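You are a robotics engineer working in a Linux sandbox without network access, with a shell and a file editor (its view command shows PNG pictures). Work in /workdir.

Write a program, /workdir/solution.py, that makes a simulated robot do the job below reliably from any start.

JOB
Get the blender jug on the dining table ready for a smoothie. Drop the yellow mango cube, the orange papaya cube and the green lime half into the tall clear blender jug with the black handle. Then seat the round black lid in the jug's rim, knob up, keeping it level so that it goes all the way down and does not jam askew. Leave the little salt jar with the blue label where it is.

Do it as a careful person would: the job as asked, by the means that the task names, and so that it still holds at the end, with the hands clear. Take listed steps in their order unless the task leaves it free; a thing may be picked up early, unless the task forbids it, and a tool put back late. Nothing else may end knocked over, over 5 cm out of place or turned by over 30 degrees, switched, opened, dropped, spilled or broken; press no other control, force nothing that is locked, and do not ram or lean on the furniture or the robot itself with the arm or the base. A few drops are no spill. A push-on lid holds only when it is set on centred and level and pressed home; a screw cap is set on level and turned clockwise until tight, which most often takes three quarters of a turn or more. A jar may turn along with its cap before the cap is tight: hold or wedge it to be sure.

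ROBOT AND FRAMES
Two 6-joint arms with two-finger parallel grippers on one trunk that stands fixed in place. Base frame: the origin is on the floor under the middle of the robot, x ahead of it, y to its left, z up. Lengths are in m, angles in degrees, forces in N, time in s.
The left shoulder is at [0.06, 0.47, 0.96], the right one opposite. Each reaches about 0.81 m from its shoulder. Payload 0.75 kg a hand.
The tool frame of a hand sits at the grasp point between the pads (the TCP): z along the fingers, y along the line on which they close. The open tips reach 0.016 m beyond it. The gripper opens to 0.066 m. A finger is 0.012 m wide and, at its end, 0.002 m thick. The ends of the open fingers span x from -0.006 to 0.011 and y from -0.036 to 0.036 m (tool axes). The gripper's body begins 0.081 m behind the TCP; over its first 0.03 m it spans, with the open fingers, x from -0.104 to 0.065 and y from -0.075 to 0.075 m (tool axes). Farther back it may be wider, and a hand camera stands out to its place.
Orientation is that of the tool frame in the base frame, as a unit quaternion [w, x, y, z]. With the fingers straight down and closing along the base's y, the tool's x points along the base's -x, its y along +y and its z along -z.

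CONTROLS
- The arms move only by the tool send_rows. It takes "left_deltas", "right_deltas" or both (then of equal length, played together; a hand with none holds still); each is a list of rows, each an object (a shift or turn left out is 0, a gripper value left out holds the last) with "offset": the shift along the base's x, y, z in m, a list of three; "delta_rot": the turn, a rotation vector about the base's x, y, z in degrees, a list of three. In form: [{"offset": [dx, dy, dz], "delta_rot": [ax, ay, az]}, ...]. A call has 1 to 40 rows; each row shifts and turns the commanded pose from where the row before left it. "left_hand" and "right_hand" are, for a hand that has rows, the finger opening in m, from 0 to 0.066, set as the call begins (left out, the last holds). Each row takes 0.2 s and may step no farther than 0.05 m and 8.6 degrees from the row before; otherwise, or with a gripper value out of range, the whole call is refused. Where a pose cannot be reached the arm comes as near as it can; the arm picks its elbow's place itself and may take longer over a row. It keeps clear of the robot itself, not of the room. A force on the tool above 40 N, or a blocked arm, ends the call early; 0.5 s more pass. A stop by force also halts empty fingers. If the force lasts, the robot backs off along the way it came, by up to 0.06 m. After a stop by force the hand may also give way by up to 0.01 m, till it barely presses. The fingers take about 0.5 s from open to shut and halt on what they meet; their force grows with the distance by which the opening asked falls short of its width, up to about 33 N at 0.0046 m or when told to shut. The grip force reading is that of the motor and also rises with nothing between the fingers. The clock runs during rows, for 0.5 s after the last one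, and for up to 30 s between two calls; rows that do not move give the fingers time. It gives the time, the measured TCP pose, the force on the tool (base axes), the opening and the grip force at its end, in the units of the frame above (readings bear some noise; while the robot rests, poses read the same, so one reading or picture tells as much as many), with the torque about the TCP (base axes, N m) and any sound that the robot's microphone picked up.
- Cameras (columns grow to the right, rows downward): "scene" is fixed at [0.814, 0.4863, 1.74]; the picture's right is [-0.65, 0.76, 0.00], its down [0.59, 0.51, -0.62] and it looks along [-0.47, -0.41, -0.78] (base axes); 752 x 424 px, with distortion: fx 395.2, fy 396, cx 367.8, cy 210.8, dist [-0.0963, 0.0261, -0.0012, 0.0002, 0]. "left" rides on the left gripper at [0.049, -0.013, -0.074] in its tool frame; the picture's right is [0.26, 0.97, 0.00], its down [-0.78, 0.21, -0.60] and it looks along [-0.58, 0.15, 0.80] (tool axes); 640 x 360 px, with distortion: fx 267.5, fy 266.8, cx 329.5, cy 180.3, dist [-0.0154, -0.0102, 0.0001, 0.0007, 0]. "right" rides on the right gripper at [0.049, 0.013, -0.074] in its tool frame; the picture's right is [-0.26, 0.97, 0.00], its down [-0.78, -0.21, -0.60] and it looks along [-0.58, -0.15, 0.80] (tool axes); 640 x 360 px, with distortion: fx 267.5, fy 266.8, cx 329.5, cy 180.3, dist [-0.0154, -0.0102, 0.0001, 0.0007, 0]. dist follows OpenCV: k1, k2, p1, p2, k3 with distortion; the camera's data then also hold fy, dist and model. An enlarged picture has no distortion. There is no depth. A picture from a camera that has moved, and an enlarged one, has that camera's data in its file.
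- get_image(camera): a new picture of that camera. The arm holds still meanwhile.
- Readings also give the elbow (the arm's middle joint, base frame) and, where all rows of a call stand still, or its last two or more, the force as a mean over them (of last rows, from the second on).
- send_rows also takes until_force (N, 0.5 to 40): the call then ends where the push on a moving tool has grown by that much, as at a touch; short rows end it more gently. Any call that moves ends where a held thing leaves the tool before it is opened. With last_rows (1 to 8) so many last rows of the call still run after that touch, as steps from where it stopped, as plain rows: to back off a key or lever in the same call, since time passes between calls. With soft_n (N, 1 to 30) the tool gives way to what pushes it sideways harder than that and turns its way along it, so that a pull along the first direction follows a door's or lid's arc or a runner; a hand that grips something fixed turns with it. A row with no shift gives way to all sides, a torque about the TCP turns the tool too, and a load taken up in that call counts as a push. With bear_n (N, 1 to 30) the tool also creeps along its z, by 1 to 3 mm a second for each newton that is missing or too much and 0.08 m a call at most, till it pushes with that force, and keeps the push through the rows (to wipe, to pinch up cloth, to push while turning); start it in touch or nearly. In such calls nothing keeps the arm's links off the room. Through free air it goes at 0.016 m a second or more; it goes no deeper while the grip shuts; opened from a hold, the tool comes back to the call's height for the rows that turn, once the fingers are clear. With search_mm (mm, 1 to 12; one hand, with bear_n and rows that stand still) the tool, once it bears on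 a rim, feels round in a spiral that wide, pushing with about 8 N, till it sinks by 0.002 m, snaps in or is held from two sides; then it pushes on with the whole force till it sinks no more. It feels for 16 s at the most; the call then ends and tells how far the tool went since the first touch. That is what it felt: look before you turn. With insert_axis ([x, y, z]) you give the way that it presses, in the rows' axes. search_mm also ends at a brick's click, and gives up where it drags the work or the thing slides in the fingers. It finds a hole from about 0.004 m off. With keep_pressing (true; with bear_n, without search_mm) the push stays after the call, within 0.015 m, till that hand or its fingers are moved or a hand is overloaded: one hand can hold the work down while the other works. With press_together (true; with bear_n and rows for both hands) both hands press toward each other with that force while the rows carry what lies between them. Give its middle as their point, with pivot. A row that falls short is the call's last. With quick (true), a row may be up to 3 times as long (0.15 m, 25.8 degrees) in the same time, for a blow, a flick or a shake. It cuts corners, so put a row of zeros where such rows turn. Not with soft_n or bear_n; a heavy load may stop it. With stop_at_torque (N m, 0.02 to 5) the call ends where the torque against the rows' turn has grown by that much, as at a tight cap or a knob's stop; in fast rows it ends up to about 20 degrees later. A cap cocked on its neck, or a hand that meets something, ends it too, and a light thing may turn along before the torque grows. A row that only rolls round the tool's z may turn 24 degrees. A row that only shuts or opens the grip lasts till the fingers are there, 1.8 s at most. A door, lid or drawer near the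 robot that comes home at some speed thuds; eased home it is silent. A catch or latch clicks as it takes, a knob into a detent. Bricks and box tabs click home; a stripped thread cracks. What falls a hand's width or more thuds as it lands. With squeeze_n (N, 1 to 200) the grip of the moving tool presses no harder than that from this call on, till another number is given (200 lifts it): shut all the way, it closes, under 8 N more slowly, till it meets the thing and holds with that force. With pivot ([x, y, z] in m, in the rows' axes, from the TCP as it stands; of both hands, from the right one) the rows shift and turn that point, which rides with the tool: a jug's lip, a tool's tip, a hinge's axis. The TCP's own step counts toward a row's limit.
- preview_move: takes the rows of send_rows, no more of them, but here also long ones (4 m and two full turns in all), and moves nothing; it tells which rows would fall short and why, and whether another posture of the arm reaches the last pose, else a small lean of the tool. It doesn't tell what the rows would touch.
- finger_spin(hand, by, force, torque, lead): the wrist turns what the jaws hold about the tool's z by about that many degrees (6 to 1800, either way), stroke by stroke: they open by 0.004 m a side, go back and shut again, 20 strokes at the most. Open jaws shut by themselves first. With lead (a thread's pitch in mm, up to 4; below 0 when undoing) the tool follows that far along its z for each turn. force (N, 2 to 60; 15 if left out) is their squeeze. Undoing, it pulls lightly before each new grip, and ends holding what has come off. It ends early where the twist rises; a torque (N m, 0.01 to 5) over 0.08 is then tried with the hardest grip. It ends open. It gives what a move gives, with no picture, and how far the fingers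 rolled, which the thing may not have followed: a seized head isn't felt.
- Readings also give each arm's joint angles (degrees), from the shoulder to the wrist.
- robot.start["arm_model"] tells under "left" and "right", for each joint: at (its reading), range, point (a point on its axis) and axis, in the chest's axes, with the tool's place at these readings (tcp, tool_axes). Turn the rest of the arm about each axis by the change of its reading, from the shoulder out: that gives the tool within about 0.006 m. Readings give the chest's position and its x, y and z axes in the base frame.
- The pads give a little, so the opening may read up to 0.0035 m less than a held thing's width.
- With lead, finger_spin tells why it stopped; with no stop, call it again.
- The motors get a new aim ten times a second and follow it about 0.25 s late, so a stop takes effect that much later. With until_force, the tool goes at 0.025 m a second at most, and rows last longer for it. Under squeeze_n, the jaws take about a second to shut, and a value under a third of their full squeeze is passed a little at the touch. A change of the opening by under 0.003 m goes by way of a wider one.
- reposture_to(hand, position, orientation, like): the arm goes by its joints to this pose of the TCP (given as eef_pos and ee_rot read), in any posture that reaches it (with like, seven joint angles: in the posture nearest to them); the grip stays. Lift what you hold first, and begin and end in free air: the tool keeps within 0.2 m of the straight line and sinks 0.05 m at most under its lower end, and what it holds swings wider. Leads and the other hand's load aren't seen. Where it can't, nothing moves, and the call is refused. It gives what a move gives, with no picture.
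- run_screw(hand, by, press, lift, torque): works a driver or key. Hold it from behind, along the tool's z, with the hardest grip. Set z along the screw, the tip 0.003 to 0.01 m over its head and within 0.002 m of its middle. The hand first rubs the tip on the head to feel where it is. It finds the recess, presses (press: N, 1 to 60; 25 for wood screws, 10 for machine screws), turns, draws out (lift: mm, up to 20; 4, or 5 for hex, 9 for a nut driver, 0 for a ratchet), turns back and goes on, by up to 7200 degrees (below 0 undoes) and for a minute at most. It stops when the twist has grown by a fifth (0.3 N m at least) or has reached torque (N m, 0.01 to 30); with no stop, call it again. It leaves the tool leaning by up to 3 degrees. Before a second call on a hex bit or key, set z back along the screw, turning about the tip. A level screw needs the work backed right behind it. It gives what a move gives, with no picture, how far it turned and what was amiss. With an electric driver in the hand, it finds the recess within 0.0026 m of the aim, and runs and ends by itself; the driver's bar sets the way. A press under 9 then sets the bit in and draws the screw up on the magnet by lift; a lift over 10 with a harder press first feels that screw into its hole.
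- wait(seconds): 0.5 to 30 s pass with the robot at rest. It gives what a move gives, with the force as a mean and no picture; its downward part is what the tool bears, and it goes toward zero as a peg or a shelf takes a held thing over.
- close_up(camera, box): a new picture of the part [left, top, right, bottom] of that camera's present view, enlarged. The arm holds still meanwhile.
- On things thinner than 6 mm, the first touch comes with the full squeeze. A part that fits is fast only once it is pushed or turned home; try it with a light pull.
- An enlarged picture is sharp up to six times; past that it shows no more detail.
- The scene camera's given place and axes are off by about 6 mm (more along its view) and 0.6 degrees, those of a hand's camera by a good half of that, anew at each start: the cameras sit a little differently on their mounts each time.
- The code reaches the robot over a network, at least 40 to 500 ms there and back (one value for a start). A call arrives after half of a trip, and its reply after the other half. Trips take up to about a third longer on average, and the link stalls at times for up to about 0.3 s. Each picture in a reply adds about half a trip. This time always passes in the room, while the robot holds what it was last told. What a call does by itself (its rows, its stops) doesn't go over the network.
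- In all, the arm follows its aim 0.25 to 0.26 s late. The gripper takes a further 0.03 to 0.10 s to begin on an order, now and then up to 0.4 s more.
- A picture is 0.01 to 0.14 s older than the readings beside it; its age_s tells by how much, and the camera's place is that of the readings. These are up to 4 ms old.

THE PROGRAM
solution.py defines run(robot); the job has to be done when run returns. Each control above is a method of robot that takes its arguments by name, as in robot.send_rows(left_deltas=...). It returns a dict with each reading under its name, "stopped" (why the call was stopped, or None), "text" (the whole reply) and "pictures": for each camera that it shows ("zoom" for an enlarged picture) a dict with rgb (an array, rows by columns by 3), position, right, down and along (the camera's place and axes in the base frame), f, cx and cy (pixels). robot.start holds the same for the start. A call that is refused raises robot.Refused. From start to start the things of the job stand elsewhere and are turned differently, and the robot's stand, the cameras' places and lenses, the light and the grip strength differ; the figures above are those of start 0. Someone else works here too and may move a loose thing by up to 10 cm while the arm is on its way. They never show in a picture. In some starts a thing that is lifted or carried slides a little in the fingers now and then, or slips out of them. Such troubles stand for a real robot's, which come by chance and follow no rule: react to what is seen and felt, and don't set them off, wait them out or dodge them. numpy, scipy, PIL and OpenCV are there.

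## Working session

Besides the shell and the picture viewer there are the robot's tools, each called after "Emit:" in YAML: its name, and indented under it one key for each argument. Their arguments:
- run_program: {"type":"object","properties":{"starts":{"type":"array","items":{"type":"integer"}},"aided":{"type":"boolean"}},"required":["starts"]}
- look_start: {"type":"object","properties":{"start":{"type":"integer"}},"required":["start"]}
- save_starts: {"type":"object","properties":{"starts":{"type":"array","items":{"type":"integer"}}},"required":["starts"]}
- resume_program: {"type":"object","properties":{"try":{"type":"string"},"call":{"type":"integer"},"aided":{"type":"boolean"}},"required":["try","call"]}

Start 0 reads:
time: 0.0
left_eef_pos: [0.283, 0.2139, 1.2127]
left_ee_rot: [-0.002, 0.0, 1.0, 0.004]
left_ft_force: [-0.5, 0.0, -1.0]
left_torque: [-0.06, -0.04, 0.0]
left_gripper_width: 0.066
left_finger_force: 0.1
left_joint angles: [49.0, 5.3, 0.0, 52.7, -0.2, 122.6, 48.9]
left_elbow: [0.1169, 0.4044, 1.2521]
right_eef_pos: [0.3005, -0.4703, 1.1583]
right_ee_rot: [-0.004, 0.002, 1.0, -0.001]
right_ft_force: [0.5, -1.3, -1.0]
right_torque: [0.0, 0.0, -0.01]
right_gripper_width: 0.0661
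right_finger_force: 0.0
right_joint angles: [0.0, -19.3, 0.0, 90.8, -0.1, 108.9, 0.1]
right_elbow: [0.0167, -0.4679, 1.2635]
chest position: [-0.0, 0.0002, 0.9601]
chest axes: [[1.0, 0.0, 0.0], [0.0, 1.0, 0.0], [0.0, 0.0, 1.0]]
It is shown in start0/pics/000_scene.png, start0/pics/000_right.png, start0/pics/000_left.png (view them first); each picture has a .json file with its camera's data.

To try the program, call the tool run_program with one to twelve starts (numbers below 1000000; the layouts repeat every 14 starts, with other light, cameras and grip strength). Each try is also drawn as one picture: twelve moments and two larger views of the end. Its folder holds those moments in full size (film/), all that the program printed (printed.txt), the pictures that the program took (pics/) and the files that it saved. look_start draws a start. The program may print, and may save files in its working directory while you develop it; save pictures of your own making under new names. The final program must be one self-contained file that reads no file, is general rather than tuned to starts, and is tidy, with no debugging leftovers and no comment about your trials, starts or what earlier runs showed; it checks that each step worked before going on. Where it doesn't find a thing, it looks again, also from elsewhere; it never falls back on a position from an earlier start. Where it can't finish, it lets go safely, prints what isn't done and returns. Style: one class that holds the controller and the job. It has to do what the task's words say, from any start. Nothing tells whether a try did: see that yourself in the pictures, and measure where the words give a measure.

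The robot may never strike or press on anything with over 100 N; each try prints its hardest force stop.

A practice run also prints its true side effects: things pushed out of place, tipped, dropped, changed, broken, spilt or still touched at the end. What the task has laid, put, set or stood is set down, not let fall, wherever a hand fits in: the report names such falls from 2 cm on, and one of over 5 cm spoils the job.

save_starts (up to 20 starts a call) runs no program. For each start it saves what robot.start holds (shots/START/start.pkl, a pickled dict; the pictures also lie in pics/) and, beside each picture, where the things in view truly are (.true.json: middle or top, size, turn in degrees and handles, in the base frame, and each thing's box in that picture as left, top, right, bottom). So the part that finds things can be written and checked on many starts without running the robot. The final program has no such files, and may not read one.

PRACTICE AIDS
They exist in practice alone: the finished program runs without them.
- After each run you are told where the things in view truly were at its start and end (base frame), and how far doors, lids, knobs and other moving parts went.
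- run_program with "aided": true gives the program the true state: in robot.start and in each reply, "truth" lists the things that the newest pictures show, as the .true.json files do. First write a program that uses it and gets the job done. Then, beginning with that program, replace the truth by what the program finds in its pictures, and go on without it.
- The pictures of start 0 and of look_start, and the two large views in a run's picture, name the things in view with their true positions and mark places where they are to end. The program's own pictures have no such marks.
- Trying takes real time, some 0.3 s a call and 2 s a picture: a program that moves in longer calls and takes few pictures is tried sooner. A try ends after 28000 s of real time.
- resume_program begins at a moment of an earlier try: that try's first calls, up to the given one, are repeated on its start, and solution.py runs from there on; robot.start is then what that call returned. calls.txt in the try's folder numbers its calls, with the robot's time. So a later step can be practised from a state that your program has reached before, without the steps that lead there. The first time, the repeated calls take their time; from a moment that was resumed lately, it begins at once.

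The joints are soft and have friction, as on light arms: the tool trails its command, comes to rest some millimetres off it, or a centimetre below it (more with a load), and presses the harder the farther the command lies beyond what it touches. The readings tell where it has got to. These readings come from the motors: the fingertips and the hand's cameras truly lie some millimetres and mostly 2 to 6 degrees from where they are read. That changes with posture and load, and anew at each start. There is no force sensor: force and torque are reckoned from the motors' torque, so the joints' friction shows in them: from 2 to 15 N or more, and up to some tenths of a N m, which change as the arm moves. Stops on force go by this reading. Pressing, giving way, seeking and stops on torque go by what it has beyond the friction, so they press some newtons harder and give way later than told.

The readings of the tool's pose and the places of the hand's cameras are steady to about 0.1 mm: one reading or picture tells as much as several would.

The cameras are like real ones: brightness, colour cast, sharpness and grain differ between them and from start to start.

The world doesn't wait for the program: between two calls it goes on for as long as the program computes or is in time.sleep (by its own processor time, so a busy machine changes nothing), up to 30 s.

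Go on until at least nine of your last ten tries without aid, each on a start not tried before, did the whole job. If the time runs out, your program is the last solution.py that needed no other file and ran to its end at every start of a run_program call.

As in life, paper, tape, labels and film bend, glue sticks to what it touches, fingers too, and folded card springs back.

```bash
cd /workdir; ls -laR . | head -50; cat start0/pics/*.json; nproc; free -g; python3 -c "import cv2, scipy, numpy; print(cv2.__version__, scipy.__version__, numpy.__version__)"
```

```text
.:
total 16
drwxr-xr-x  4 agent agent 4096 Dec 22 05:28 .
drwxr-xr-x 22 root  root  4096 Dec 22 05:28 ..
drwxr-xr-x  2 agent agent 4096 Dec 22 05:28 pics
drwxr-xr-x  3 agent agent 4096 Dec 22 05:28 start0

./pics:
total 8
drwxr-xr-x 2 agent agent 4096 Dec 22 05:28 .
drwxr-xr-x 4 agent agent 4096 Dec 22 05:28 ..

./start0:
total 12
drwxr-xr-x 3 agent agent 4096 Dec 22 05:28 .
drwxr-xr-x 4 agent agent 4096 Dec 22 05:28 ..
drwxr-xr-x 2 agent agent 4096 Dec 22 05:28 pics

./start0/pics:
total 1040
drwxr-xr-x 2 agent agent   4096 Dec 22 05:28 .
drwxr-xr-x 3 agent agent   4096 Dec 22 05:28 ..
-rw-r--r-- 1 agent agent    276 Jan  1  1970 000_left.json
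-rw-r--r-- 1 agent agent 286366 Jan  1  1970 000_left.png
-rw-r--r-- 1 agent agent    277 Jan  1  1970 000_right.json
-rw-r--r-- 1 agent agent 277903 Jan  1  1970 000_right.png
-rw-r--r-- 1 agent agent    269 Jan  1  1970 000_scene.json
-rw-r--r-- 1 agent agent 478363 Jan  1  1970 000_scene.png
{"position": [0.2339, 0.2004, 1.2869], "right": [-0.2566, 0.9664, 0.0077], "down": [0.7779, 0.2018, 0.5951], "along": [0.5736, 0.1588, -0.8036], "f": 267.5, "cx": 329.5, "cy": 180.3, "fy": 266.8, "dist": [-0.0154, -0.0102, 0.0001, 0.0007, 0], "model": "radial", "age_s": 0.02}{"position": [0.253, -0.4572, 1.2329], "right": [0.2594, 0.9658, -0.0043], "down": [0.779, -0.2066, 0.592], "along": [0.5708, -0.1568, -0.8059], "f": 267.5, "cx": 329.5, "cy": 180.3, "fy": 266.8, "dist": [-0.0154, -0.0102, 0.0001, 0.0007, 0], "model": "radial", "age_s": 0.035}{"position": [0.814, 0.4863, 1.74], "right": [-0.6511, 0.759, 0.0], "down": [0.5934, 0.509, -0.6236], "along": [-0.4733, -0.406, -0.7818], "f": 395.2, "cx": 367.8, "cy": 210.8, "fy": 396.0, "dist": [-0.0963, 0.0261, -0.0012, 0.0002, 0], "model": "radial", "age_s": 0.1}2
               total        used        free      shared  buff/cache   available
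Mem:               3           0           3           0           0           3
Swap:              0           0           0
4.12.0 1.16.1 2.3.5
```

View /workdir/start0/pics/000_scene.png

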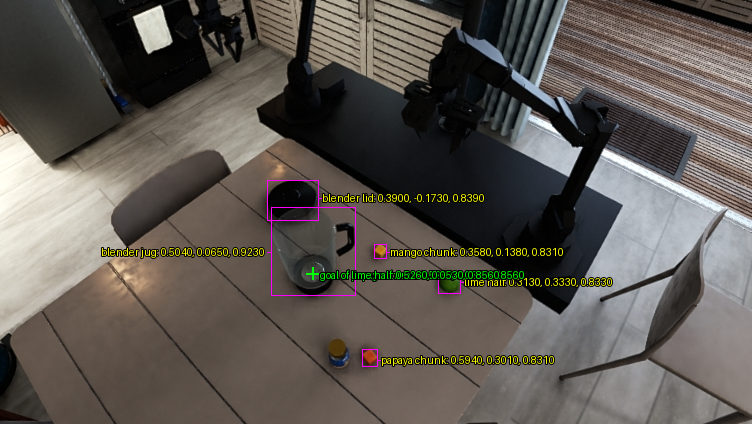

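View /workdir/start0/pics/000_right.png

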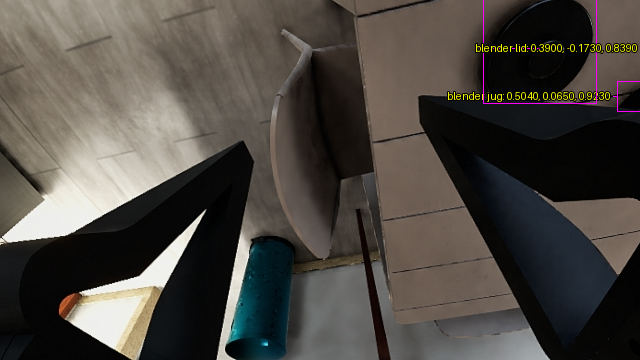

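View /workdir/start0/pics/000_left.png

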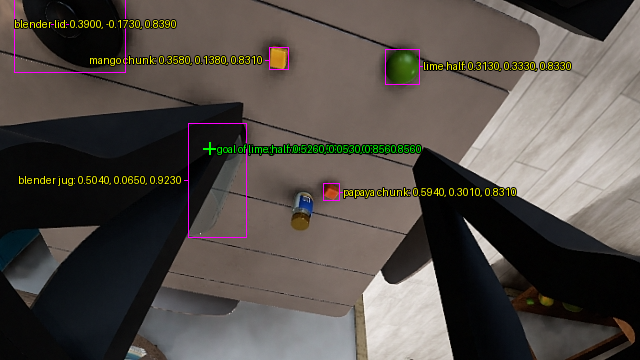

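Emit:
save_starts:
  starts: [0,1,2,3,4,5,6,7,8,9,10,11,12,13,14,15,16,17,18,19]

```text
shots/0: start.pkl, pics/000_scene.true.json, pics/000_right.true.json, pics/000_left.true.json
shots/1: start.pkl, pics/000_scene.true.json, pics/000_right.true.json, pics/000_left.true.json
shots/2: start.pkl, pics/000_scene.true.json, pics/000_right.true.json, pics/000_left.true.json
shots/3: start.pkl, pics/000_scene.true.json, pics/000_right.true.json, pics/000_left.true.json
shots/4: start.pkl, pics/000_scene.true.json, pics/000_right.true.json, pics/000_left.true.json
shots/5: start.pkl, pics/000_scene.true.json, pics/000_right.true.json, pics/000_left.true.json
shots/6: start.pkl, pics/000_scene.true.json, pics/000_right.true.json, pics/000_left.true.json
shots/7: start.pkl, pics/000_scene.true.json, pics/000_right.true.json, pics/000_left.true.json
shots/8: start.pkl, pics/000_scene.true.json, pics/000_right.true.json, pics/000_left.true.json
shots/9: start.pkl, pics/000_scene.true.json, pics/000_right.true.json, pics/000_left.true.json
shots/10: start.pkl, pics/000_scene.true.json, pics/000_right.true.json, pics/000_left.true.json
shots/11: start.pkl, pics/000_scene.true.json, pics/000_right.true.json, pics/000_left.true.json
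shots/12: start.pkl, pics/000_scene.true.json, pics/000_right.true.json, pics/000_left.true.json
shots/13: start.pkl, pics/000_scene.true.json, pics/000_right.true.json, pics/000_left.true.json
shots/14: start.pkl, pics/000_scene.true.json, pics/000_right.true.json, pics/000_left.true.json
shots/15: start.pkl, pics/000_scene.true.json, pics/000_right.true.json, pics/000_left.true.json
shots/16: start.pkl, pics/000_scene.true.json, pics/000_right.true.json, pics/000_left.true.json
shots/17: start.pkl, pics/000_scene.true.json, pics/000_right.true.json, pics/000_left.true.json
shots/18: start.pkl, pics/000_scene.true.json, pics/000_right.true.json, pics/000_left.true.json
shots/19: start.pkl, pics/000_scene.true.json, pics/000_right.true.json, pics/000_left.true.json
```

```bash
cd /workdir; ls shots/0 shots/0/pics; cat shots/0/pics/000_scene.true.json; echo; python3 -c "
import pickle, pprint
s=pickle.load(open('shots/0/start.pkl','rb'))
for k,v in s.items():
    if k=='pictures':
        for c,p in v.items(): print(c,{a:(b.shape if a=='rgb' else b) for a,b in p.items()})
    else: print(k, pprint.pformat(v, width=160))
"
```

```text
shots/0:
pics
start.pkl

shots/0/pics:
000_left.json
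000_left.png
000_left.true.json
000_right.json
000_right.png
000_right.true.json
000_scene.json
000_scene.png
000_scene.true.json
{"time_s": 0.0, "things": [{"name": "mango chunk", "centre": [0.358, 0.138, 0.831], "size": [0.028, 0.025, 0.022], "yaw": 4.0, "tilt": 0, "foot_top_z": [0.82, 0.842], "box": [374, 244, 386, 258]}, {"name": "blender jug", "centre": [0.504, 0.065, 0.923], "size": [0.19, 0.136, 0.205], "yaw": 151.0, "tilt": 0, "foot_top_z": [0.82, 1.025], "handles": [[0.431, 0.105, 0.947]], "box": [271, 207, 355, 295]}, {"name": "papaya chunk", "centre": [0.594, 0.301, 0.831], "size": [0.028, 0.025, 0.022], "yaw": 77.0, "tilt": 0, "foot_top_z": [0.82, 0.842], "box": [362, 349, 377, 366]}, {"name": "lime half", "centre": [0.313, 0.333, 0.833], "size": [0.054, 0.054, 0.027], "yaw": 150.0, "tilt": 0, "foot_top_z": [0.82, 0.847], "box": [438, 272, 460, 293]}, {"name": "blender lid", "centre": [0.39, -0.173, 0.839], "size": [0.148, 0.144, 0.039], "yaw": -135.0, "tilt": 0, "foot_top_z": [0.82, 0.859], "handles": [[0.39, -0.173, 0.853]], "box": [267, 180, 318, 220]}]}
stopped None
text ('time: 0.0\n'
 'left_eef_pos: [0.283, 0.2139, 1.2127]\n'
 'left_ee_rot: [-0.002, 0.0, 1.0, 0.004]\n'
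 'left_ft_force: [-0.5, 0.0, -1.0]\n'
 'left_torque: [-0.06, -0.04, 0.0]\n'
 'left_gripper_width: 0.066\n'
 'left_finger_force: 0.1\n'
 'left_joint angles: [49.0, 5.3, 0.0, 52.7, -0.2, 122.6, 48.9]\n'
 'left_elbow: [0.1169, 0.4044, 1.2521]\n'
 'right_eef_pos: [0.3005, -0.4703, 1.1583]\n'
 'right_ee_rot: [-0.004, 0.002, 1.0, -0.001]\n'
 'right_ft_force: [0.5, -1.3, -1.0]\n'
 'right_torque: [0.0, 0.0, -0.01]\n'
 'right_gripper_width: 0.0661\n'
 'right_finger_force: 0.0\n'
 'right_joint angles: [0.0, -19.3, 0.0, 90.8, -0.1, 108.9, 0.1]\n'
 'right_elbow: [0.0167, -0.4679, 1.2635]\n'
 'chest position: [-0.0, 0.0002, 0.9601]\n'
 'chest axes: [[1.0, 0.0, 0.0], [0.0, 1.0, 0.0], [0.0, 0.0, 1.0]]')
time 0.0
left_eef_pos [0.283, 0.2139, 1.2127]
left_ee_rot [-0.002, 0.0, 1.0, 0.004]
left_ft_force [-0.5, 0.0, -1.0]
left_torque [-0.06, -0.04, 0.0]
left_gripper_width 0.066
left_finger_force 0.1
left_joint angles [49.0, 5.3, 0.0, 52.7, -0.2, 122.6, 48.9]
left_elbow [0.1169, 0.4044, 1.2521]
right_eef_pos [0.3005, -0.4703, 1.1583]
right_ee_rot [-0.004, 0.002, 1.0, -0.001]
right_ft_force [0.5, -1.3, -1.0]
right_torque [0.0, 0.0, -0.01]
right_gripper_width 0.0661
right_finger_force 0.0
right_joint angles [0.0, -19.3, 0.0, 90.8, -0.1, 108.9, 0.1]
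right_elbow [0.0167, -0.4679, 1.2635]
chest position [-0.0, 0.0002, 0.9601]
chest axes [[1.0, 0.0, 0.0], [0.0, 1.0, 0.0], [0.0, 0.0, 1.0]]
scene {'position': array([0.814 , 0.4863, 1.74  ]), 'right': array([-0.6511,  0.759 ,  0.    ]), 'down': array([ 0.5934,  0.509 , -0.6236]), 'along': array([-0.4733, -0.406 , -0.7818]), 'f': 395.2, 'cx': 367.8, 'cy': 210.8, 'fy': 396.0, 'dist': array([-0.0963,  0.0261, -0.0012,  0.0002,  0.    ]), 'model': 'radial', 'age_s': 0.1, 'rgb': (424, 752, 3)}
right {'position': array([ 0.253 , -0.4572,  1.2329]), 'right': array([ 0.2594,  0.9658, -0.0043]), 'down': array([ 0.779 , -0.2066,  0.592 ]), 'along': array([ 0.5708, -0.1568, -0.8059]), 'f': 267.5, 'cx': 329.5, 'cy': 180.3, 'fy': 266.8, 'dist': array([-0.0154, -0.0102,  0.0001,  0.0007,  0.    ]), 'model': 'radial', 'age_s': 0.035, 'rgb': (360, 640, 3)}
left {'position': array([0.2339, 0.2004, 1.2869]), 'right': array([-0.2566,  0.9664,  0.0077]), 'down': array([0.7779, 0.2018, 0.5951]), 'along': array([ 0.5736,  0.1588, -0.8036]), 'f': 267.5, 'cx': 329.5, 'cy': 180.3, 'fy': 266.8, 'dist': array([-0.0154, -0.0102,  0.0001,  0.0007,  0.    ]), 'model': 'radial', 'age_s': 0.02, 'rgb': (360, 640, 3)}
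arm_model {'left': {'at': [49.05, 5.29, 0.0, 52.67, -0.16, 122.56, 48.95],
          'axis': [[0.0, 0.0, -1.0],
                   [0.7553, 0.6554, 0.0],
                   [0.0, 0.0, 0.0],
                   [0.7553, 0.6554, 0.0],
                   [-0.5556, 0.6402, -0.5306],
                   [0.7543, 0.6565, 0.0023],
                   [0.0042, -0.0083, 1.0]],
          'point': [[0.06, 0.47, -0.048],
                    [0.06, 0.47, 0.0],
                    [0.06, 0.47, 0.0],
                    [0.117, 0.4043, 0.2932],
                    [0.2281, 0.2763, 0.3994],
                    [0.2836, 0.2123, 0.4524],
                    [0.2832, 0.2132, 0.3477]],
          'range': [[-175.0, 175.0], [-104.0, 70.0], [0.0, 0.0], [2.0, 178.0], [-175.0, 175.0], [-105.0, 126.0], [-175.0, 175.0]],
          'slides': [False, False, False, False, False, False, False],
          'tcp': [0.2829, 0.2139, 0.2527],
          'tool_axes': [[-1.0, -0.0004, 0.0034], [-0.0004, 1.0, 0.0083], [-0.0034, 0.0083, -1.0]]},
 'right': {'at': [-0.03, -19.26, 0.0, 90.76, -0.08, 108.92, 0.13],
           'axis': [[0.0, 0.0, 1.0],
                    [0.0004, 1.0, 0.0],
                    [0.0, 0.0, 0.0],
                    [0.0004, 1.0, 0.0],
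                    [0.9483, -0.0004, 0.3173],
                    [0.0009, 1.0, -0.0013],
                    [-0.0074, -0.0013, -1.0]],
           'point': [[0.06, -0.47, -0.0481],
                     [0.06, -0.47, 0.0],
                     [0.06, -0.47, 0.0],
                     [0.0173, -0.47, 0.3029],
                     [0.2069, -0.4701, 0.3663],
                     [0.3018, -0.4701, 0.398],
                     [0.301, -0.4702, 0.2933]],
           'range': [[-175.0, 175.0], [-104.0, 70.0], [0.0, 0.0], [2.0, 178.0], [-175.0, 175.0], [-105.0, 126.0], [-175.0, 175.0]],
           'slides': [False, False, False, False, False, False, False],
           'tcp': [0.3004, -0.4704, 0.1983],
           'tool_axes': [[-1.0, 0.0039, 0.0066], [0.0039, 1.0, -0.0013], [-0.0066, -0.0013, -1.0]]}}
```

```bash
cd /workdir; python3 -c "
import pickle, cv2, numpy as np
for part in range(2):
    ims=[]
    for i in range(part*8, part*8+8):
        s=pickle.load(open(f'shots/{i}/start.pkl','rb'))
        im=s['pictures']['scene']['rgb'][:,:,::-1].copy()
        cv2.putText(im,str(i),(10,30),0,1,(0,255,255),2)
        ims.append(im)
    cv2.imwrite(f'pics/m{part}.png',np.vstack([np.hstack(ims[j:j+2]) for j in range(0,8,2)]))
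"
```

```text
(no output)
```

View /workdir/pics/m0.png

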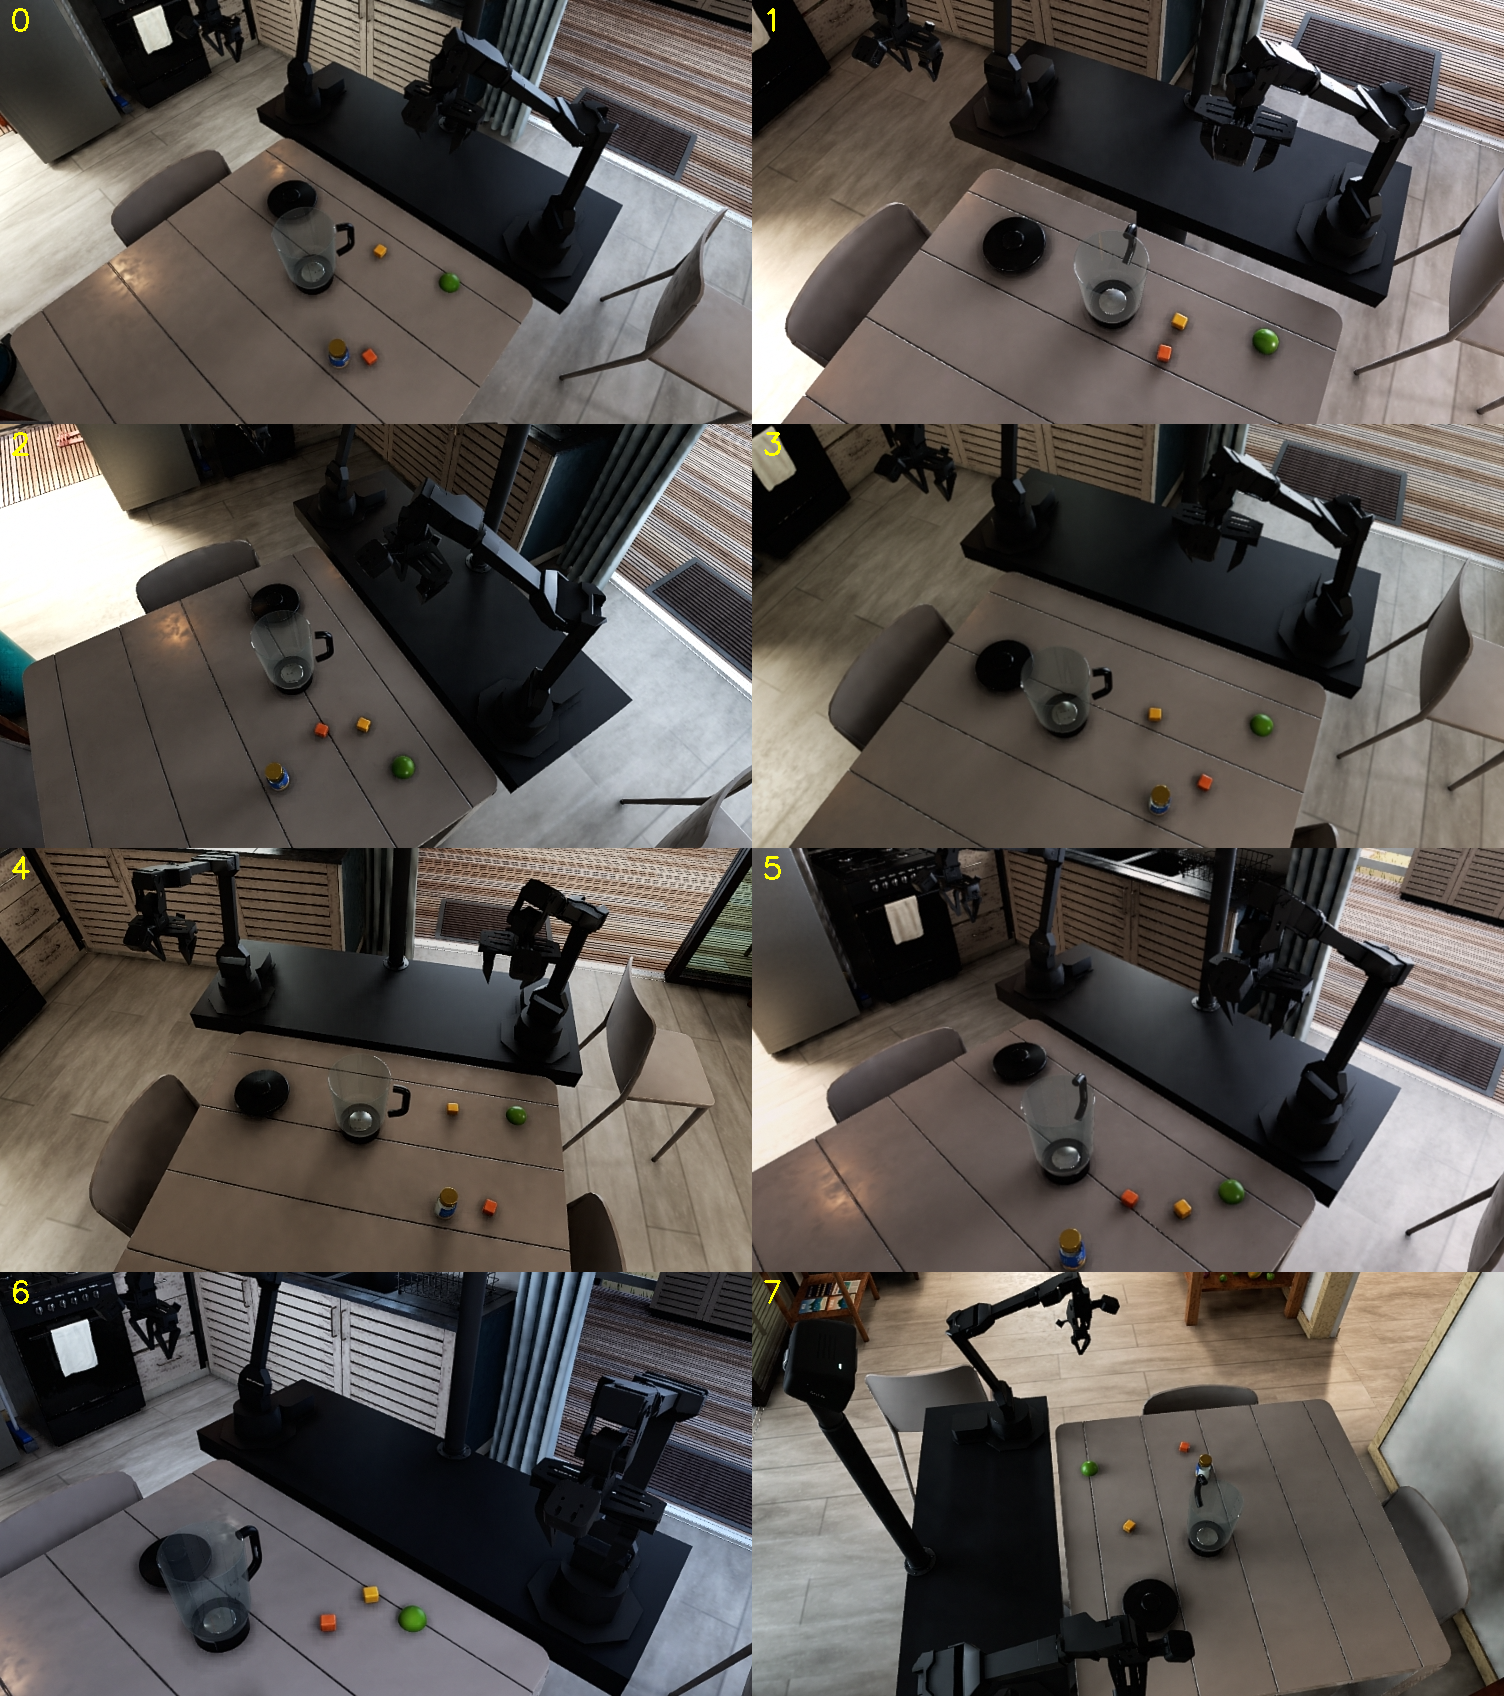

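View /workdir/pics/m1.png

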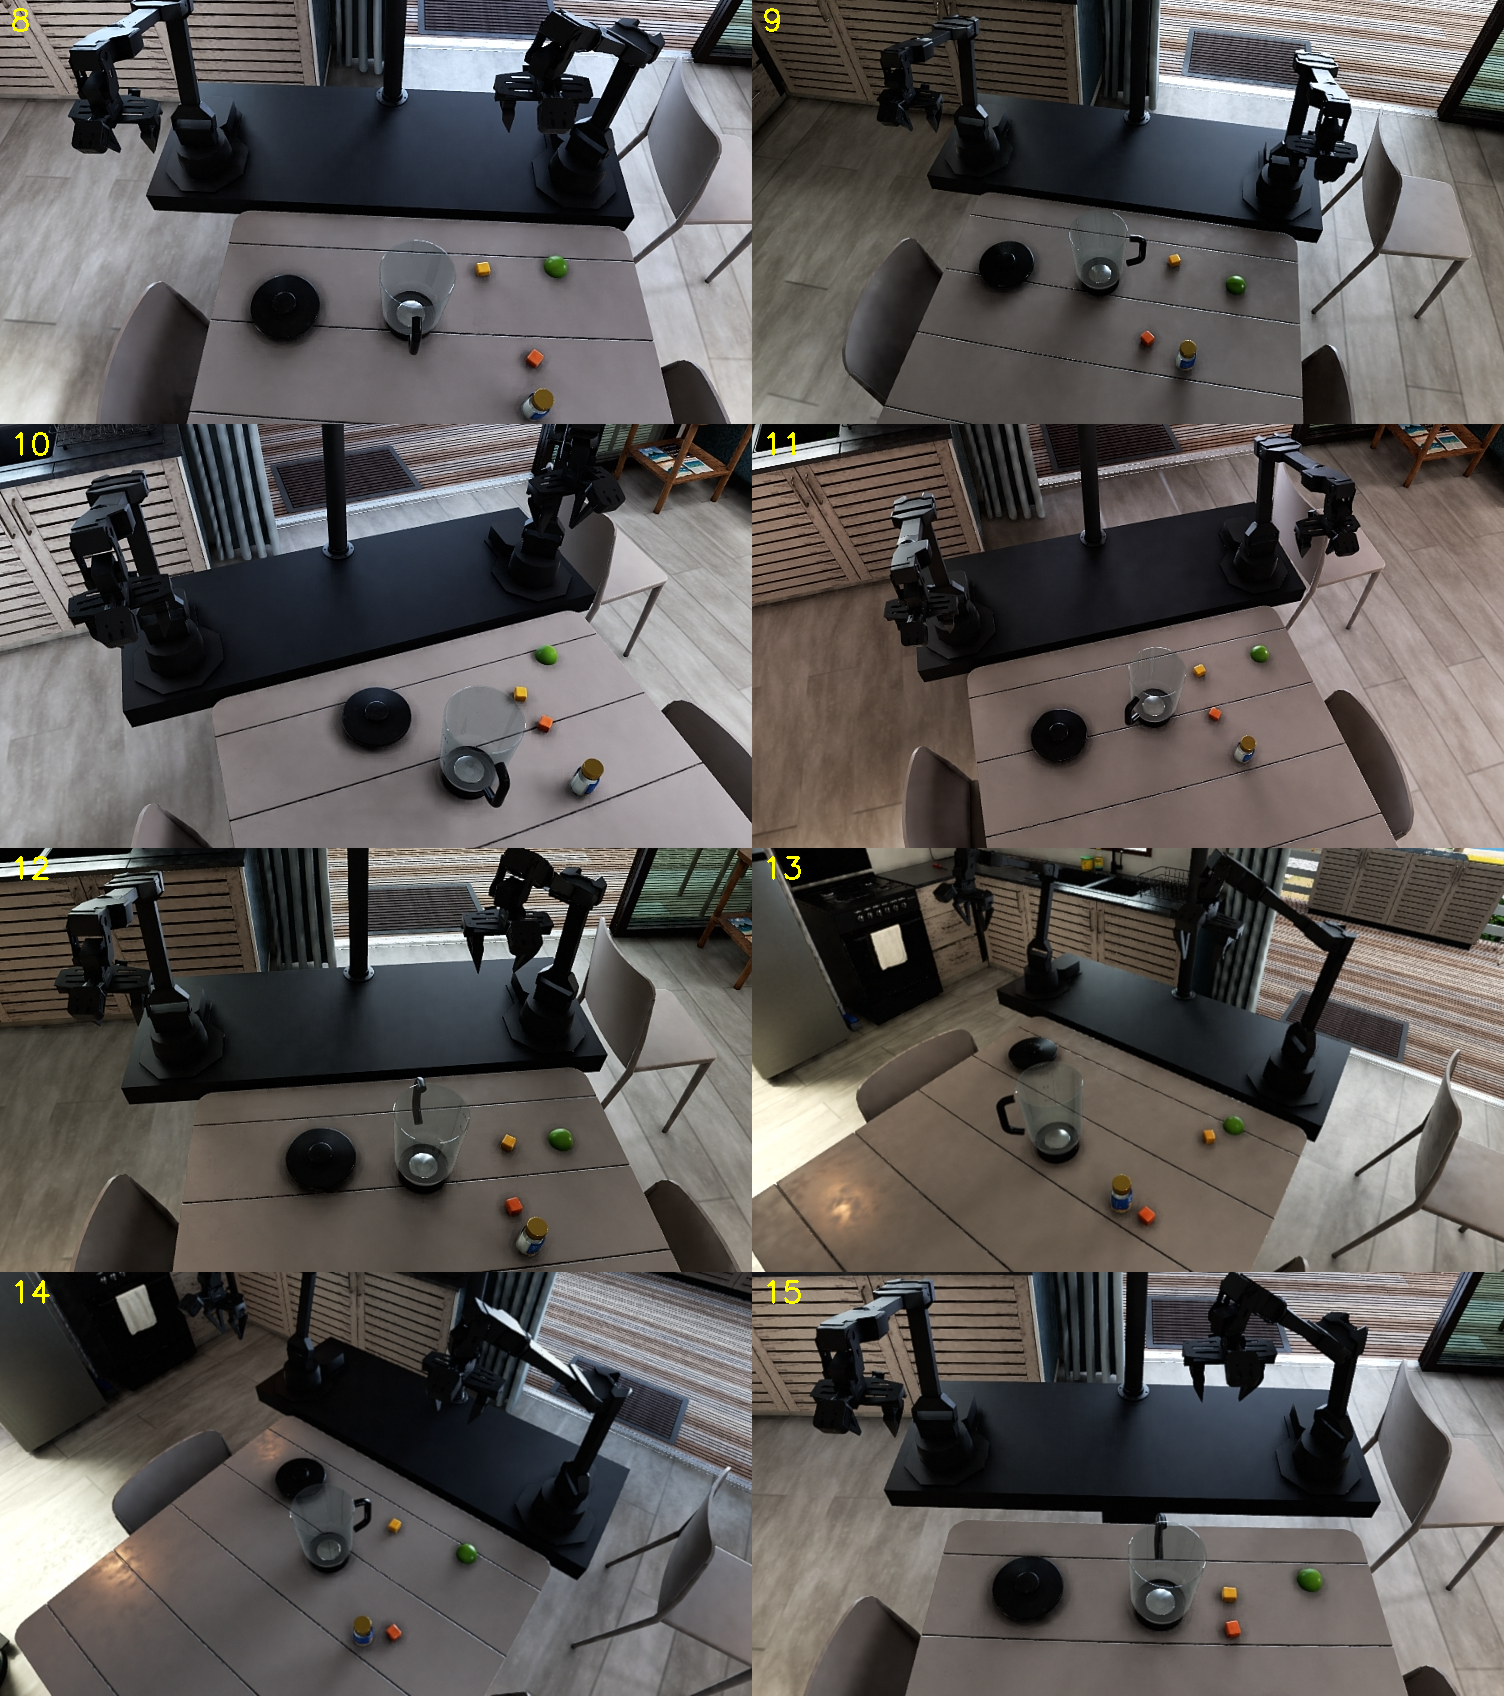

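```bash
cd /workdir; python3 -c "
import pickle, json
for i in range(20):
    s=pickle.load(open(f'shots/{i}/start.pkl','rb'))
    T={}
    for c in ['scene','left','right']:
        for t in json.load(open(f'shots/{i}/pics/000_{c}.true.json'))['things']: T[t['name']]=t
    print(i, 'L',s['left_eef_pos'],'R',s['right_eef_pos'],'cam',s['pictures']['scene']['position'], s['chest position'])
    for n in sorted(T):
        t=T[n]; print('    ',n,t['centre'],t['size'],t['yaw'],t['foot_top_z'],t.get('handles',''))
"
```

```text
0 L [0.283, 0.2139, 1.2127] R [0.3005, -0.4703, 1.1583] cam [0.814  0.4863 1.74  ] [-0.0, 0.0002, 0.9601]
     blender jug [0.504, 0.065, 0.923] [0.19, 0.136, 0.205] 151.0 [0.82, 1.025] [[0.431, 0.105, 0.947]]
     blender lid [0.39, -0.173, 0.839] [0.148, 0.144, 0.039] -135.0 [0.82, 0.859] [[0.39, -0.173, 0.853]]
     lime half [0.313, 0.333, 0.833] [0.054, 0.054, 0.027] 150.0 [0.82, 0.847] 
     mango chunk [0.358, 0.138, 0.831] [0.028, 0.025, 0.022] 4.0 [0.82, 0.842] 
     papaya chunk [0.594, 0.301, 0.831] [0.028, 0.025, 0.022] 77.0 [0.82, 0.842] 
1 L [0.2878, 0.2084, 1.2126] R [0.3009, -0.4698, 1.1583] cam [0.855  0.2775 1.8421] [-0.0, -0.0001, 0.9599]
     blender jug [0.434, 0.058, 0.923] [0.19, 0.136, 0.205] -176.0 [0.82, 1.025] [[0.351, 0.053, 0.947]]
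     blender lid [0.428, -0.214, 0.839] [0.148, 0.144, 0.039] -120.0 [0.82, 0.859] [[0.428, -0.214, 0.853]]
     lime half [0.389, 0.386, 0.833] [0.054, 0.054, 0.027] -8.0 [0.82, 0.847] 
     mango chunk [0.431, 0.205, 0.831] [0.028, 0.025, 0.022] 87.0 [0.82, 0.842] 
     papaya chunk [0.509, 0.204, 0.831] [0.028, 0.025, 0.022] -169.0 [0.82, 0.842] 
2 L [0.2661, 0.2345, 1.2131] R [0.3007, -0.4699, 1.1587] cam [0.6027 0.6251 1.7925] [0.0, -0.0, 0.9601]
     blender jug [0.469, 0.075, 0.923] [0.19, 0.136, 0.205] 159.0 [0.82, 1.025] [[0.391, 0.104, 0.947]]
     blender lid [0.43, -0.185, 0.839] [0.148, 0.144, 0.039] 106.0 [0.82, 0.859] [[0.43, -0.185, 0.853]]
     lime half [0.376, 0.42, 0.833] [0.054, 0.054, 0.027] 57.0 [0.82, 0.847] 
     mango chunk [0.402, 0.282, 0.831] [0.028, 0.025, 0.022] 124.0 [0.82, 0.842] 
     papaya chunk [0.498, 0.241, 0.831] [0.028, 0.025, 0.022] -53.0 [0.82, 0.842] 
3 L [0.2979, 0.1918, 1.2121] R [0.3004, -0.47, 1.1586] cam [0.9099 0.2948 1.8361] [0.0, -0.0001, 0.9601]
     blender jug [0.528, -0.008, 0.923] [0.19, 0.136, 0.205] 129.0 [0.82, 1.025] [[0.476, 0.057, 0.947]]
     blender lid [0.488, -0.231, 0.839] [0.148, 0.144, 0.039] -95.0 [0.82, 0.859] [[0.488, -0.231, 0.853]]
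     lime half [0.37, 0.401, 0.833] [0.054, 0.054, 0.027] -126.0 [0.82, 0.847] 
     mango chunk [0.452, 0.163, 0.831] [0.028, 0.025, 0.022] 110.0 [0.82, 0.842] 
     papaya chunk [0.557, 0.324, 0.831] [0.028, 0.025, 0.022] 177.0 [0.82, 0.842] 
4 L [0.3022, 0.2899, 1.2131] R [0.3006, -0.4699, 1.1583] cam [1.0351 0.151  1.7814] [-0.0001, 0.0, 0.96]
     blender jug [0.459, 0.043, 0.923] [0.19, 0.136, 0.205] 94.0 [0.82, 1.025] [[0.454, 0.126, 0.947]]
     blender lid [0.421, -0.262, 0.839] [0.148, 0.144, 0.039] -4.0 [0.82, 0.859] [[0.421, -0.262, 0.853]]
     lime half [0.349, 0.414, 0.833] [0.054, 0.054, 0.027] -69.0 [0.82, 0.847] 
     mango chunk [0.367, 0.245, 0.831] [0.028, 0.025, 0.022] -83.0 [0.82, 0.842] 
     papaya chunk [0.618, 0.351, 0.831] [0.028, 0.025, 0.022] 164.0 [0.82, 0.842] 
5 L [0.2903, 0.3791, 1.2137] R [0.3005, -0.4697, 1.1591] cam [0.8598 0.6273 1.6318] [0.0002, -0.0, 0.9602]
     blender jug [0.48, 0.12, 0.923] [0.19, 0.136, 0.205] -157.0 [0.82, 1.025] [[0.403, 0.088, 0.947]]
     blender lid [0.366, -0.21, 0.839] [0.148, 0.144, 0.039] 15.0 [0.82, 0.859] [[0.366, -0.21, 0.853]]
     lime half [0.319, 0.434, 0.833] [0.054, 0.054, 0.027] -112.0 [0.82, 0.847] 
     mango chunk [0.423, 0.385, 0.831] [0.028, 0.025, 0.022] 76.0 [0.82, 0.842] 
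     papaya chunk [0.477, 0.292, 0.831] [0.028, 0.025, 0.022] -82.0 [0.82, 0.842] 
6 L [0.2999, 0.4697, 1.158] R [0.3008, -0.4694, 1.1587] cam [0.8326 0.5682 1.6226] [0.0001, 0.0001, 0.9599]
     blender jug [0.52, -0.019, 0.923] [0.19, 0.136, 0.205] -177.0 [0.82, 1.025] [[0.437, -0.023, 0.947]]
     blender lid [0.505, -0.218, 0.839] [0.148, 0.144, 0.039] 40.0 [0.82, 0.859] [[0.505, -0.218, 0.853]]
     lime half [0.3, 0.236, 0.833] [0.054, 0.054, 0.027] -86.0 [0.82, 0.847] 
     mango chunk [0.31, 0.143, 0.831] [0.028, 0.025, 0.022] -41.0 [0.82, 0.842] 
     papaya chunk [0.412, 0.126, 0.831] [0.028, 0.025, 0.022] 134.0 [0.82, 0.842] 
7 L [0.3008, 0.4704, 1.1579] R [0.3007, -0.4697, 1.1581] cam [ 0.251  -0.752   2.1337] [0.0002, 0.0001, 0.96]
     blender jug [0.595, -0.005, 0.923] [0.19, 0.136, 0.205] 98.0 [0.82, 1.025] [[0.584, 0.077, 0.947]]
     blender lid [0.406, -0.207, 0.839] [0.148, 0.144, 0.039] 79.0 [0.82, 0.859] [[0.406, -0.207, 0.853]]
     lime half [0.295, 0.272, 0.833] [0.054, 0.054, 0.027] -129.0 [0.82, 0.847] 
     mango chunk [0.387, 0.042, 0.831] [0.028, 0.025, 0.022] -136.0 [0.82, 0.842] 
     papaya chunk [0.606, 0.314, 0.831] [0.028, 0.025, 0.022] -27.0 [0.82, 0.842] 
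8 L [0.2632, 0.2378, 1.2134] R [0.3005, -0.47, 1.1584] cam [ 0.9085 -0.0062  1.8516] [-0.0001, -0.0, 0.96]
     blender jug [0.483, 0.059, 0.923] [0.19, 0.136, 0.205] 1.0 [0.82, 1.025] [[0.566, 0.061, 0.947]]
     blender lid [0.452, -0.208, 0.839] [0.148, 0.144, 0.039] -102.0 [0.82, 0.859] [[0.452, -0.208, 0.853]]
     lime half [0.318, 0.39, 0.833] [0.054, 0.054, 0.027] -172.0 [0.82, 0.847] 
     mango chunk [0.336, 0.22, 0.831] [0.028, 0.025, 0.022] 102.0 [0.82, 0.842] 
     papaya chunk [0.539, 0.313, 0.831] [0.028, 0.025, 0.022] 140.0 [0.82, 0.842] 
9 L [0.3005, 0.4697, 1.1584] R [0.3007, -0.4703, 1.1582] cam [1.2004 0.1863 2.0322] [0.0001, 0.0001, 0.9598]
     blender jug [0.438, 0.029, 0.923] [0.19, 0.136, 0.205] 101.0 [0.82, 1.025] [[0.422, 0.11, 0.947]]
     blender lid [0.452, -0.251, 0.839] [0.148, 0.144, 0.039] 136.0 [0.82, 0.859] [[0.452, -0.251, 0.853]]
     lime half [0.4, 0.362, 0.833] [0.054, 0.054, 0.027] 145.0 [0.82, 0.847] 
     mango chunk [0.355, 0.192, 0.831] [0.028, 0.025, 0.022] -60.0 [0.82, 0.842] 
     papaya chunk [0.597, 0.153, 0.831] [0.028, 0.025, 0.022] -128.0 [0.82, 0.842] 
10 L [0.3088, 0.284, 1.2129] R [0.3005, -0.4704, 1.1584] cam [ 0.9573 -0.3028  1.7839] [-0.0001, 0.0, 0.9598]
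     blender jug [0.566, 0.046, 0.923] [0.19, 0.136, 0.205] -5.0 [0.82, 1.025] [[0.649, 0.038, 0.947]]
     blender lid [0.359, -0.081, 0.839] [0.148, 0.144, 0.039] 101.0 [0.82, 0.859] [[0.359, -0.081, 0.853]]
     lime half [0.318, 0.364, 0.833] [0.054, 0.054, 0.027] -7.0 [0.82, 0.847] 
     mango chunk [0.403, 0.243, 0.831] [0.028, 0.025, 0.022] -27.0 [0.82, 0.842] 
     papaya chunk [0.49, 0.255, 0.831] [0.028, 0.025, 0.022] -48.0 [0.82, 0.842] 
11 L [0.3003, 0.47, 1.1582] R [0.3007, -0.4696, 1.1583] cam [ 1.067  -0.2293  2.1172] [0.0, -0.0001, 0.9601]
     blender jug [0.469, -0.005, 0.923] [0.19, 0.136, 0.205] -55.0 [0.82, 1.025] [[0.517, -0.073, 0.947]]
     blender lid [0.469, -0.246, 0.839] [0.148, 0.144, 0.039] -97.0 [0.82, 0.859] [[0.469, -0.246, 0.853]]
     lime half [0.363, 0.365, 0.833] [0.054, 0.054, 0.027] -21.0 [0.82, 0.847] 
     mango chunk [0.375, 0.174, 0.831] [0.028, 0.025, 0.022] 102.0 [0.82, 0.842] 
     papaya chunk [0.514, 0.169, 0.831] [0.028, 0.025, 0.022] -136.0 [0.82, 0.842] 
12 L [0.2809, 0.2159, 1.2129] R [0.3006, -0.4704, 1.1588] cam [ 1.0353 -0.1014  1.7917] [0.0002, -0.0, 0.9602]
     blender jug [0.432, 0.076, 0.923] [0.19, 0.136, 0.205] -178.0 [0.82, 1.025] [[0.349, 0.073, 0.947]]
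     blender lid [0.412, -0.133, 0.839] [0.148, 0.144, 0.039] 121.0 [0.82, 0.859] [[0.412, -0.133, 0.853]]
     lime half [0.41, 0.397, 0.833] [0.054, 0.054, 0.027] -14.0 [0.82, 0.847] 
     mango chunk [0.411, 0.274, 0.831] [0.028, 0.025, 0.022] -39.0 [0.82, 0.842] 
     papaya chunk [0.56, 0.244, 0.831] [0.028, 0.025, 0.022] -168.0 [0.82, 0.842] 
13 L [0.2625, 0.2387, 1.2131] R [0.3001, -0.4703, 1.1581] cam [1.0202 0.5549 1.5784] [-0.0001, -0.0001, 0.9598]
     blender jug [0.616, 0.07, 0.923] [0.19, 0.136, 0.205] -39.0 [0.82, 1.025] [[0.681, 0.018, 0.947]]
     blender lid [0.382, -0.204, 0.839] [0.148, 0.144, 0.039] -30.0 [0.82, 0.859] [[0.382, -0.204, 0.853]]
     lime half [0.295, 0.409, 0.833] [0.054, 0.054, 0.027] -143.0 [0.82, 0.847] 
     mango chunk [0.37, 0.374, 0.831] [0.028, 0.025, 0.022] -138.0 [0.82, 0.842] 
     papaya chunk [0.636, 0.36, 0.831] [0.028, 0.025, 0.022] -100.0 [0.82, 0.842] 
14 L [0.2845, 0.212, 1.2128] R [0.3005, -0.4703, 1.1584] cam [0.8663 0.4474 1.731 ] [-0.0, 0.0, 0.96]
     blender jug [0.504, 0.065, 0.923] [0.19, 0.136, 0.205] 151.0 [0.82, 1.025] [[0.431, 0.105, 0.947]]
     blender lid [0.39, -0.173, 0.839] [0.148, 0.144, 0.039] -135.0 [0.82, 0.859] [[0.39, -0.173, 0.853]]
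     lime half [0.313, 0.333, 0.833] [0.054, 0.054, 0.027] 150.0 [0.82, 0.847] 
     mango chunk [0.358, 0.138, 0.831] [0.028, 0.025, 0.022] 4.0 [0.82, 0.842] 
     papaya chunk [0.594, 0.301, 0.831] [0.028, 0.025, 0.022] 77.0 [0.82, 0.842] 
15 L [0.2471, 0.1525, 1.2117] R [0.3006, -0.4697, 1.1584] cam [ 0.9723 -0.0147  1.8138] [-0.0001, 0.0, 0.9602]
     blender jug [0.434, 0.058, 0.923] [0.19, 0.136, 0.205] -176.0 [0.82, 1.025] [[0.351, 0.053, 0.947]]
     blender lid [0.428, -0.214, 0.839] [0.148, 0.144, 0.039] -120.0 [0.82, 0.859] [[0.428, -0.214, 0.853]]
     lime half [0.389, 0.386, 0.833] [0.054, 0.054, 0.027] -8.0 [0.82, 0.847] 
     mango chunk [0.431, 0.205, 0.831] [0.028, 0.025, 0.022] 87.0 [0.82, 0.842] 
     papaya chunk [0.509, 0.204, 0.831] [0.028, 0.025, 0.022] -169.0 [0.82, 0.842] 
16 L [0.297, 0.2955, 1.2133] R [0.3008, -0.47, 1.1587] cam [0.8598 0.471  1.7786] [0.0, -0.0001, 0.9602]
     blender jug [0.469, 0.075, 0.923] [0.19, 0.136, 0.205] 159.0 [0.82, 1.025] [[0.391, 0.104, 0.947]]
     blender lid [0.43, -0.185, 0.839] [0.148, 0.144, 0.039] 106.0 [0.82, 0.859] [[0.43, -0.185, 0.853]]
     lime half [0.376, 0.42, 0.833] [0.054, 0.054, 0.027] 57.0 [0.82, 0.847] 
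     mango chunk [0.402, 0.282, 0.831] [0.028, 0.025, 0.022] 124.0 [0.82, 0.842] 
     papaya chunk [0.498, 0.241, 0.831] [0.028, 0.025, 0.022] -53.0 [0.82, 0.842] 
17 L [0.288, 0.2066, 1.2126] R [0.3003, -0.47, 1.1587] cam [0.8437 0.3557 1.852 ] [-0.0, 0.0002, 0.96]
     blender jug [0.528, -0.008, 0.923] [0.19, 0.136, 0.205] 129.0 [0.82, 1.025] [[0.476, 0.057, 0.947]]
     blender lid [0.488, -0.231, 0.839] [0.148, 0.144, 0.039] -95.0 [0.82, 0.859] [[0.488, -0.231, 0.853]]
     lime half [0.37, 0.401, 0.833] [0.054, 0.054, 0.027] -126.0 [0.82, 0.847] 
     mango chunk [0.452, 0.163, 0.831] [0.028, 0.025, 0.022] 110.0 [0.82, 0.842] 
     papaya chunk [0.557, 0.324, 0.831] [0.028, 0.025, 0.022] 177.0 [0.82, 0.842] 
18 L [0.2853, 0.211, 1.2126] R [0.3006, -0.47, 1.1584] cam [1.1368 0.0578 1.685 ] [0.0001, 0.0001, 0.9601]
     blender jug [0.459, 0.043, 0.923] [0.19, 0.136, 0.205] 94.0 [0.82, 1.025] [[0.454, 0.126, 0.947]]
     blender lid [0.421, -0.262, 0.839] [0.148, 0.144, 0.039] -4.0 [0.82, 0.859] [[0.421, -0.262, 0.853]]
     lime half [0.349, 0.414, 0.833] [0.054, 0.054, 0.027] -69.0 [0.82, 0.847] 
     mango chunk [0.367, 0.245, 0.831] [0.028, 0.025, 0.022] -83.0 [0.82, 0.842] 
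     papaya chunk [0.618, 0.351, 0.831] [0.028, 0.025, 0.022] 164.0 [0.82, 0.842] 
19 L [0.2836, 0.3081, 1.2136] R [0.3005, -0.4696, 1.159] cam [ 1.0794 -0.3837  1.6059] [0.0001, 0.0001, 0.9601]
     blender jug [0.48, 0.12, 0.923] [0.19, 0.136, 0.205] -157.0 [0.82, 1.025] [[0.403, 0.088, 0.947]]
     blender lid [0.366, -0.21, 0.839] [0.148, 0.144, 0.039] 15.0 [0.82, 0.859] [[0.366, -0.21, 0.853]]
     lime half [0.319, 0.434, 0.833] [0.054, 0.054, 0.027] -112.0 [0.82, 0.847] 
     mango chunk [0.423, 0.385, 0.831] [0.028, 0.025, 0.022] 76.0 [0.82, 0.842] 
     papaya chunk [0.477, 0.292, 0.831] [0.028, 0.025, 0.022] -82.0 [0.82, 0.842] 
```

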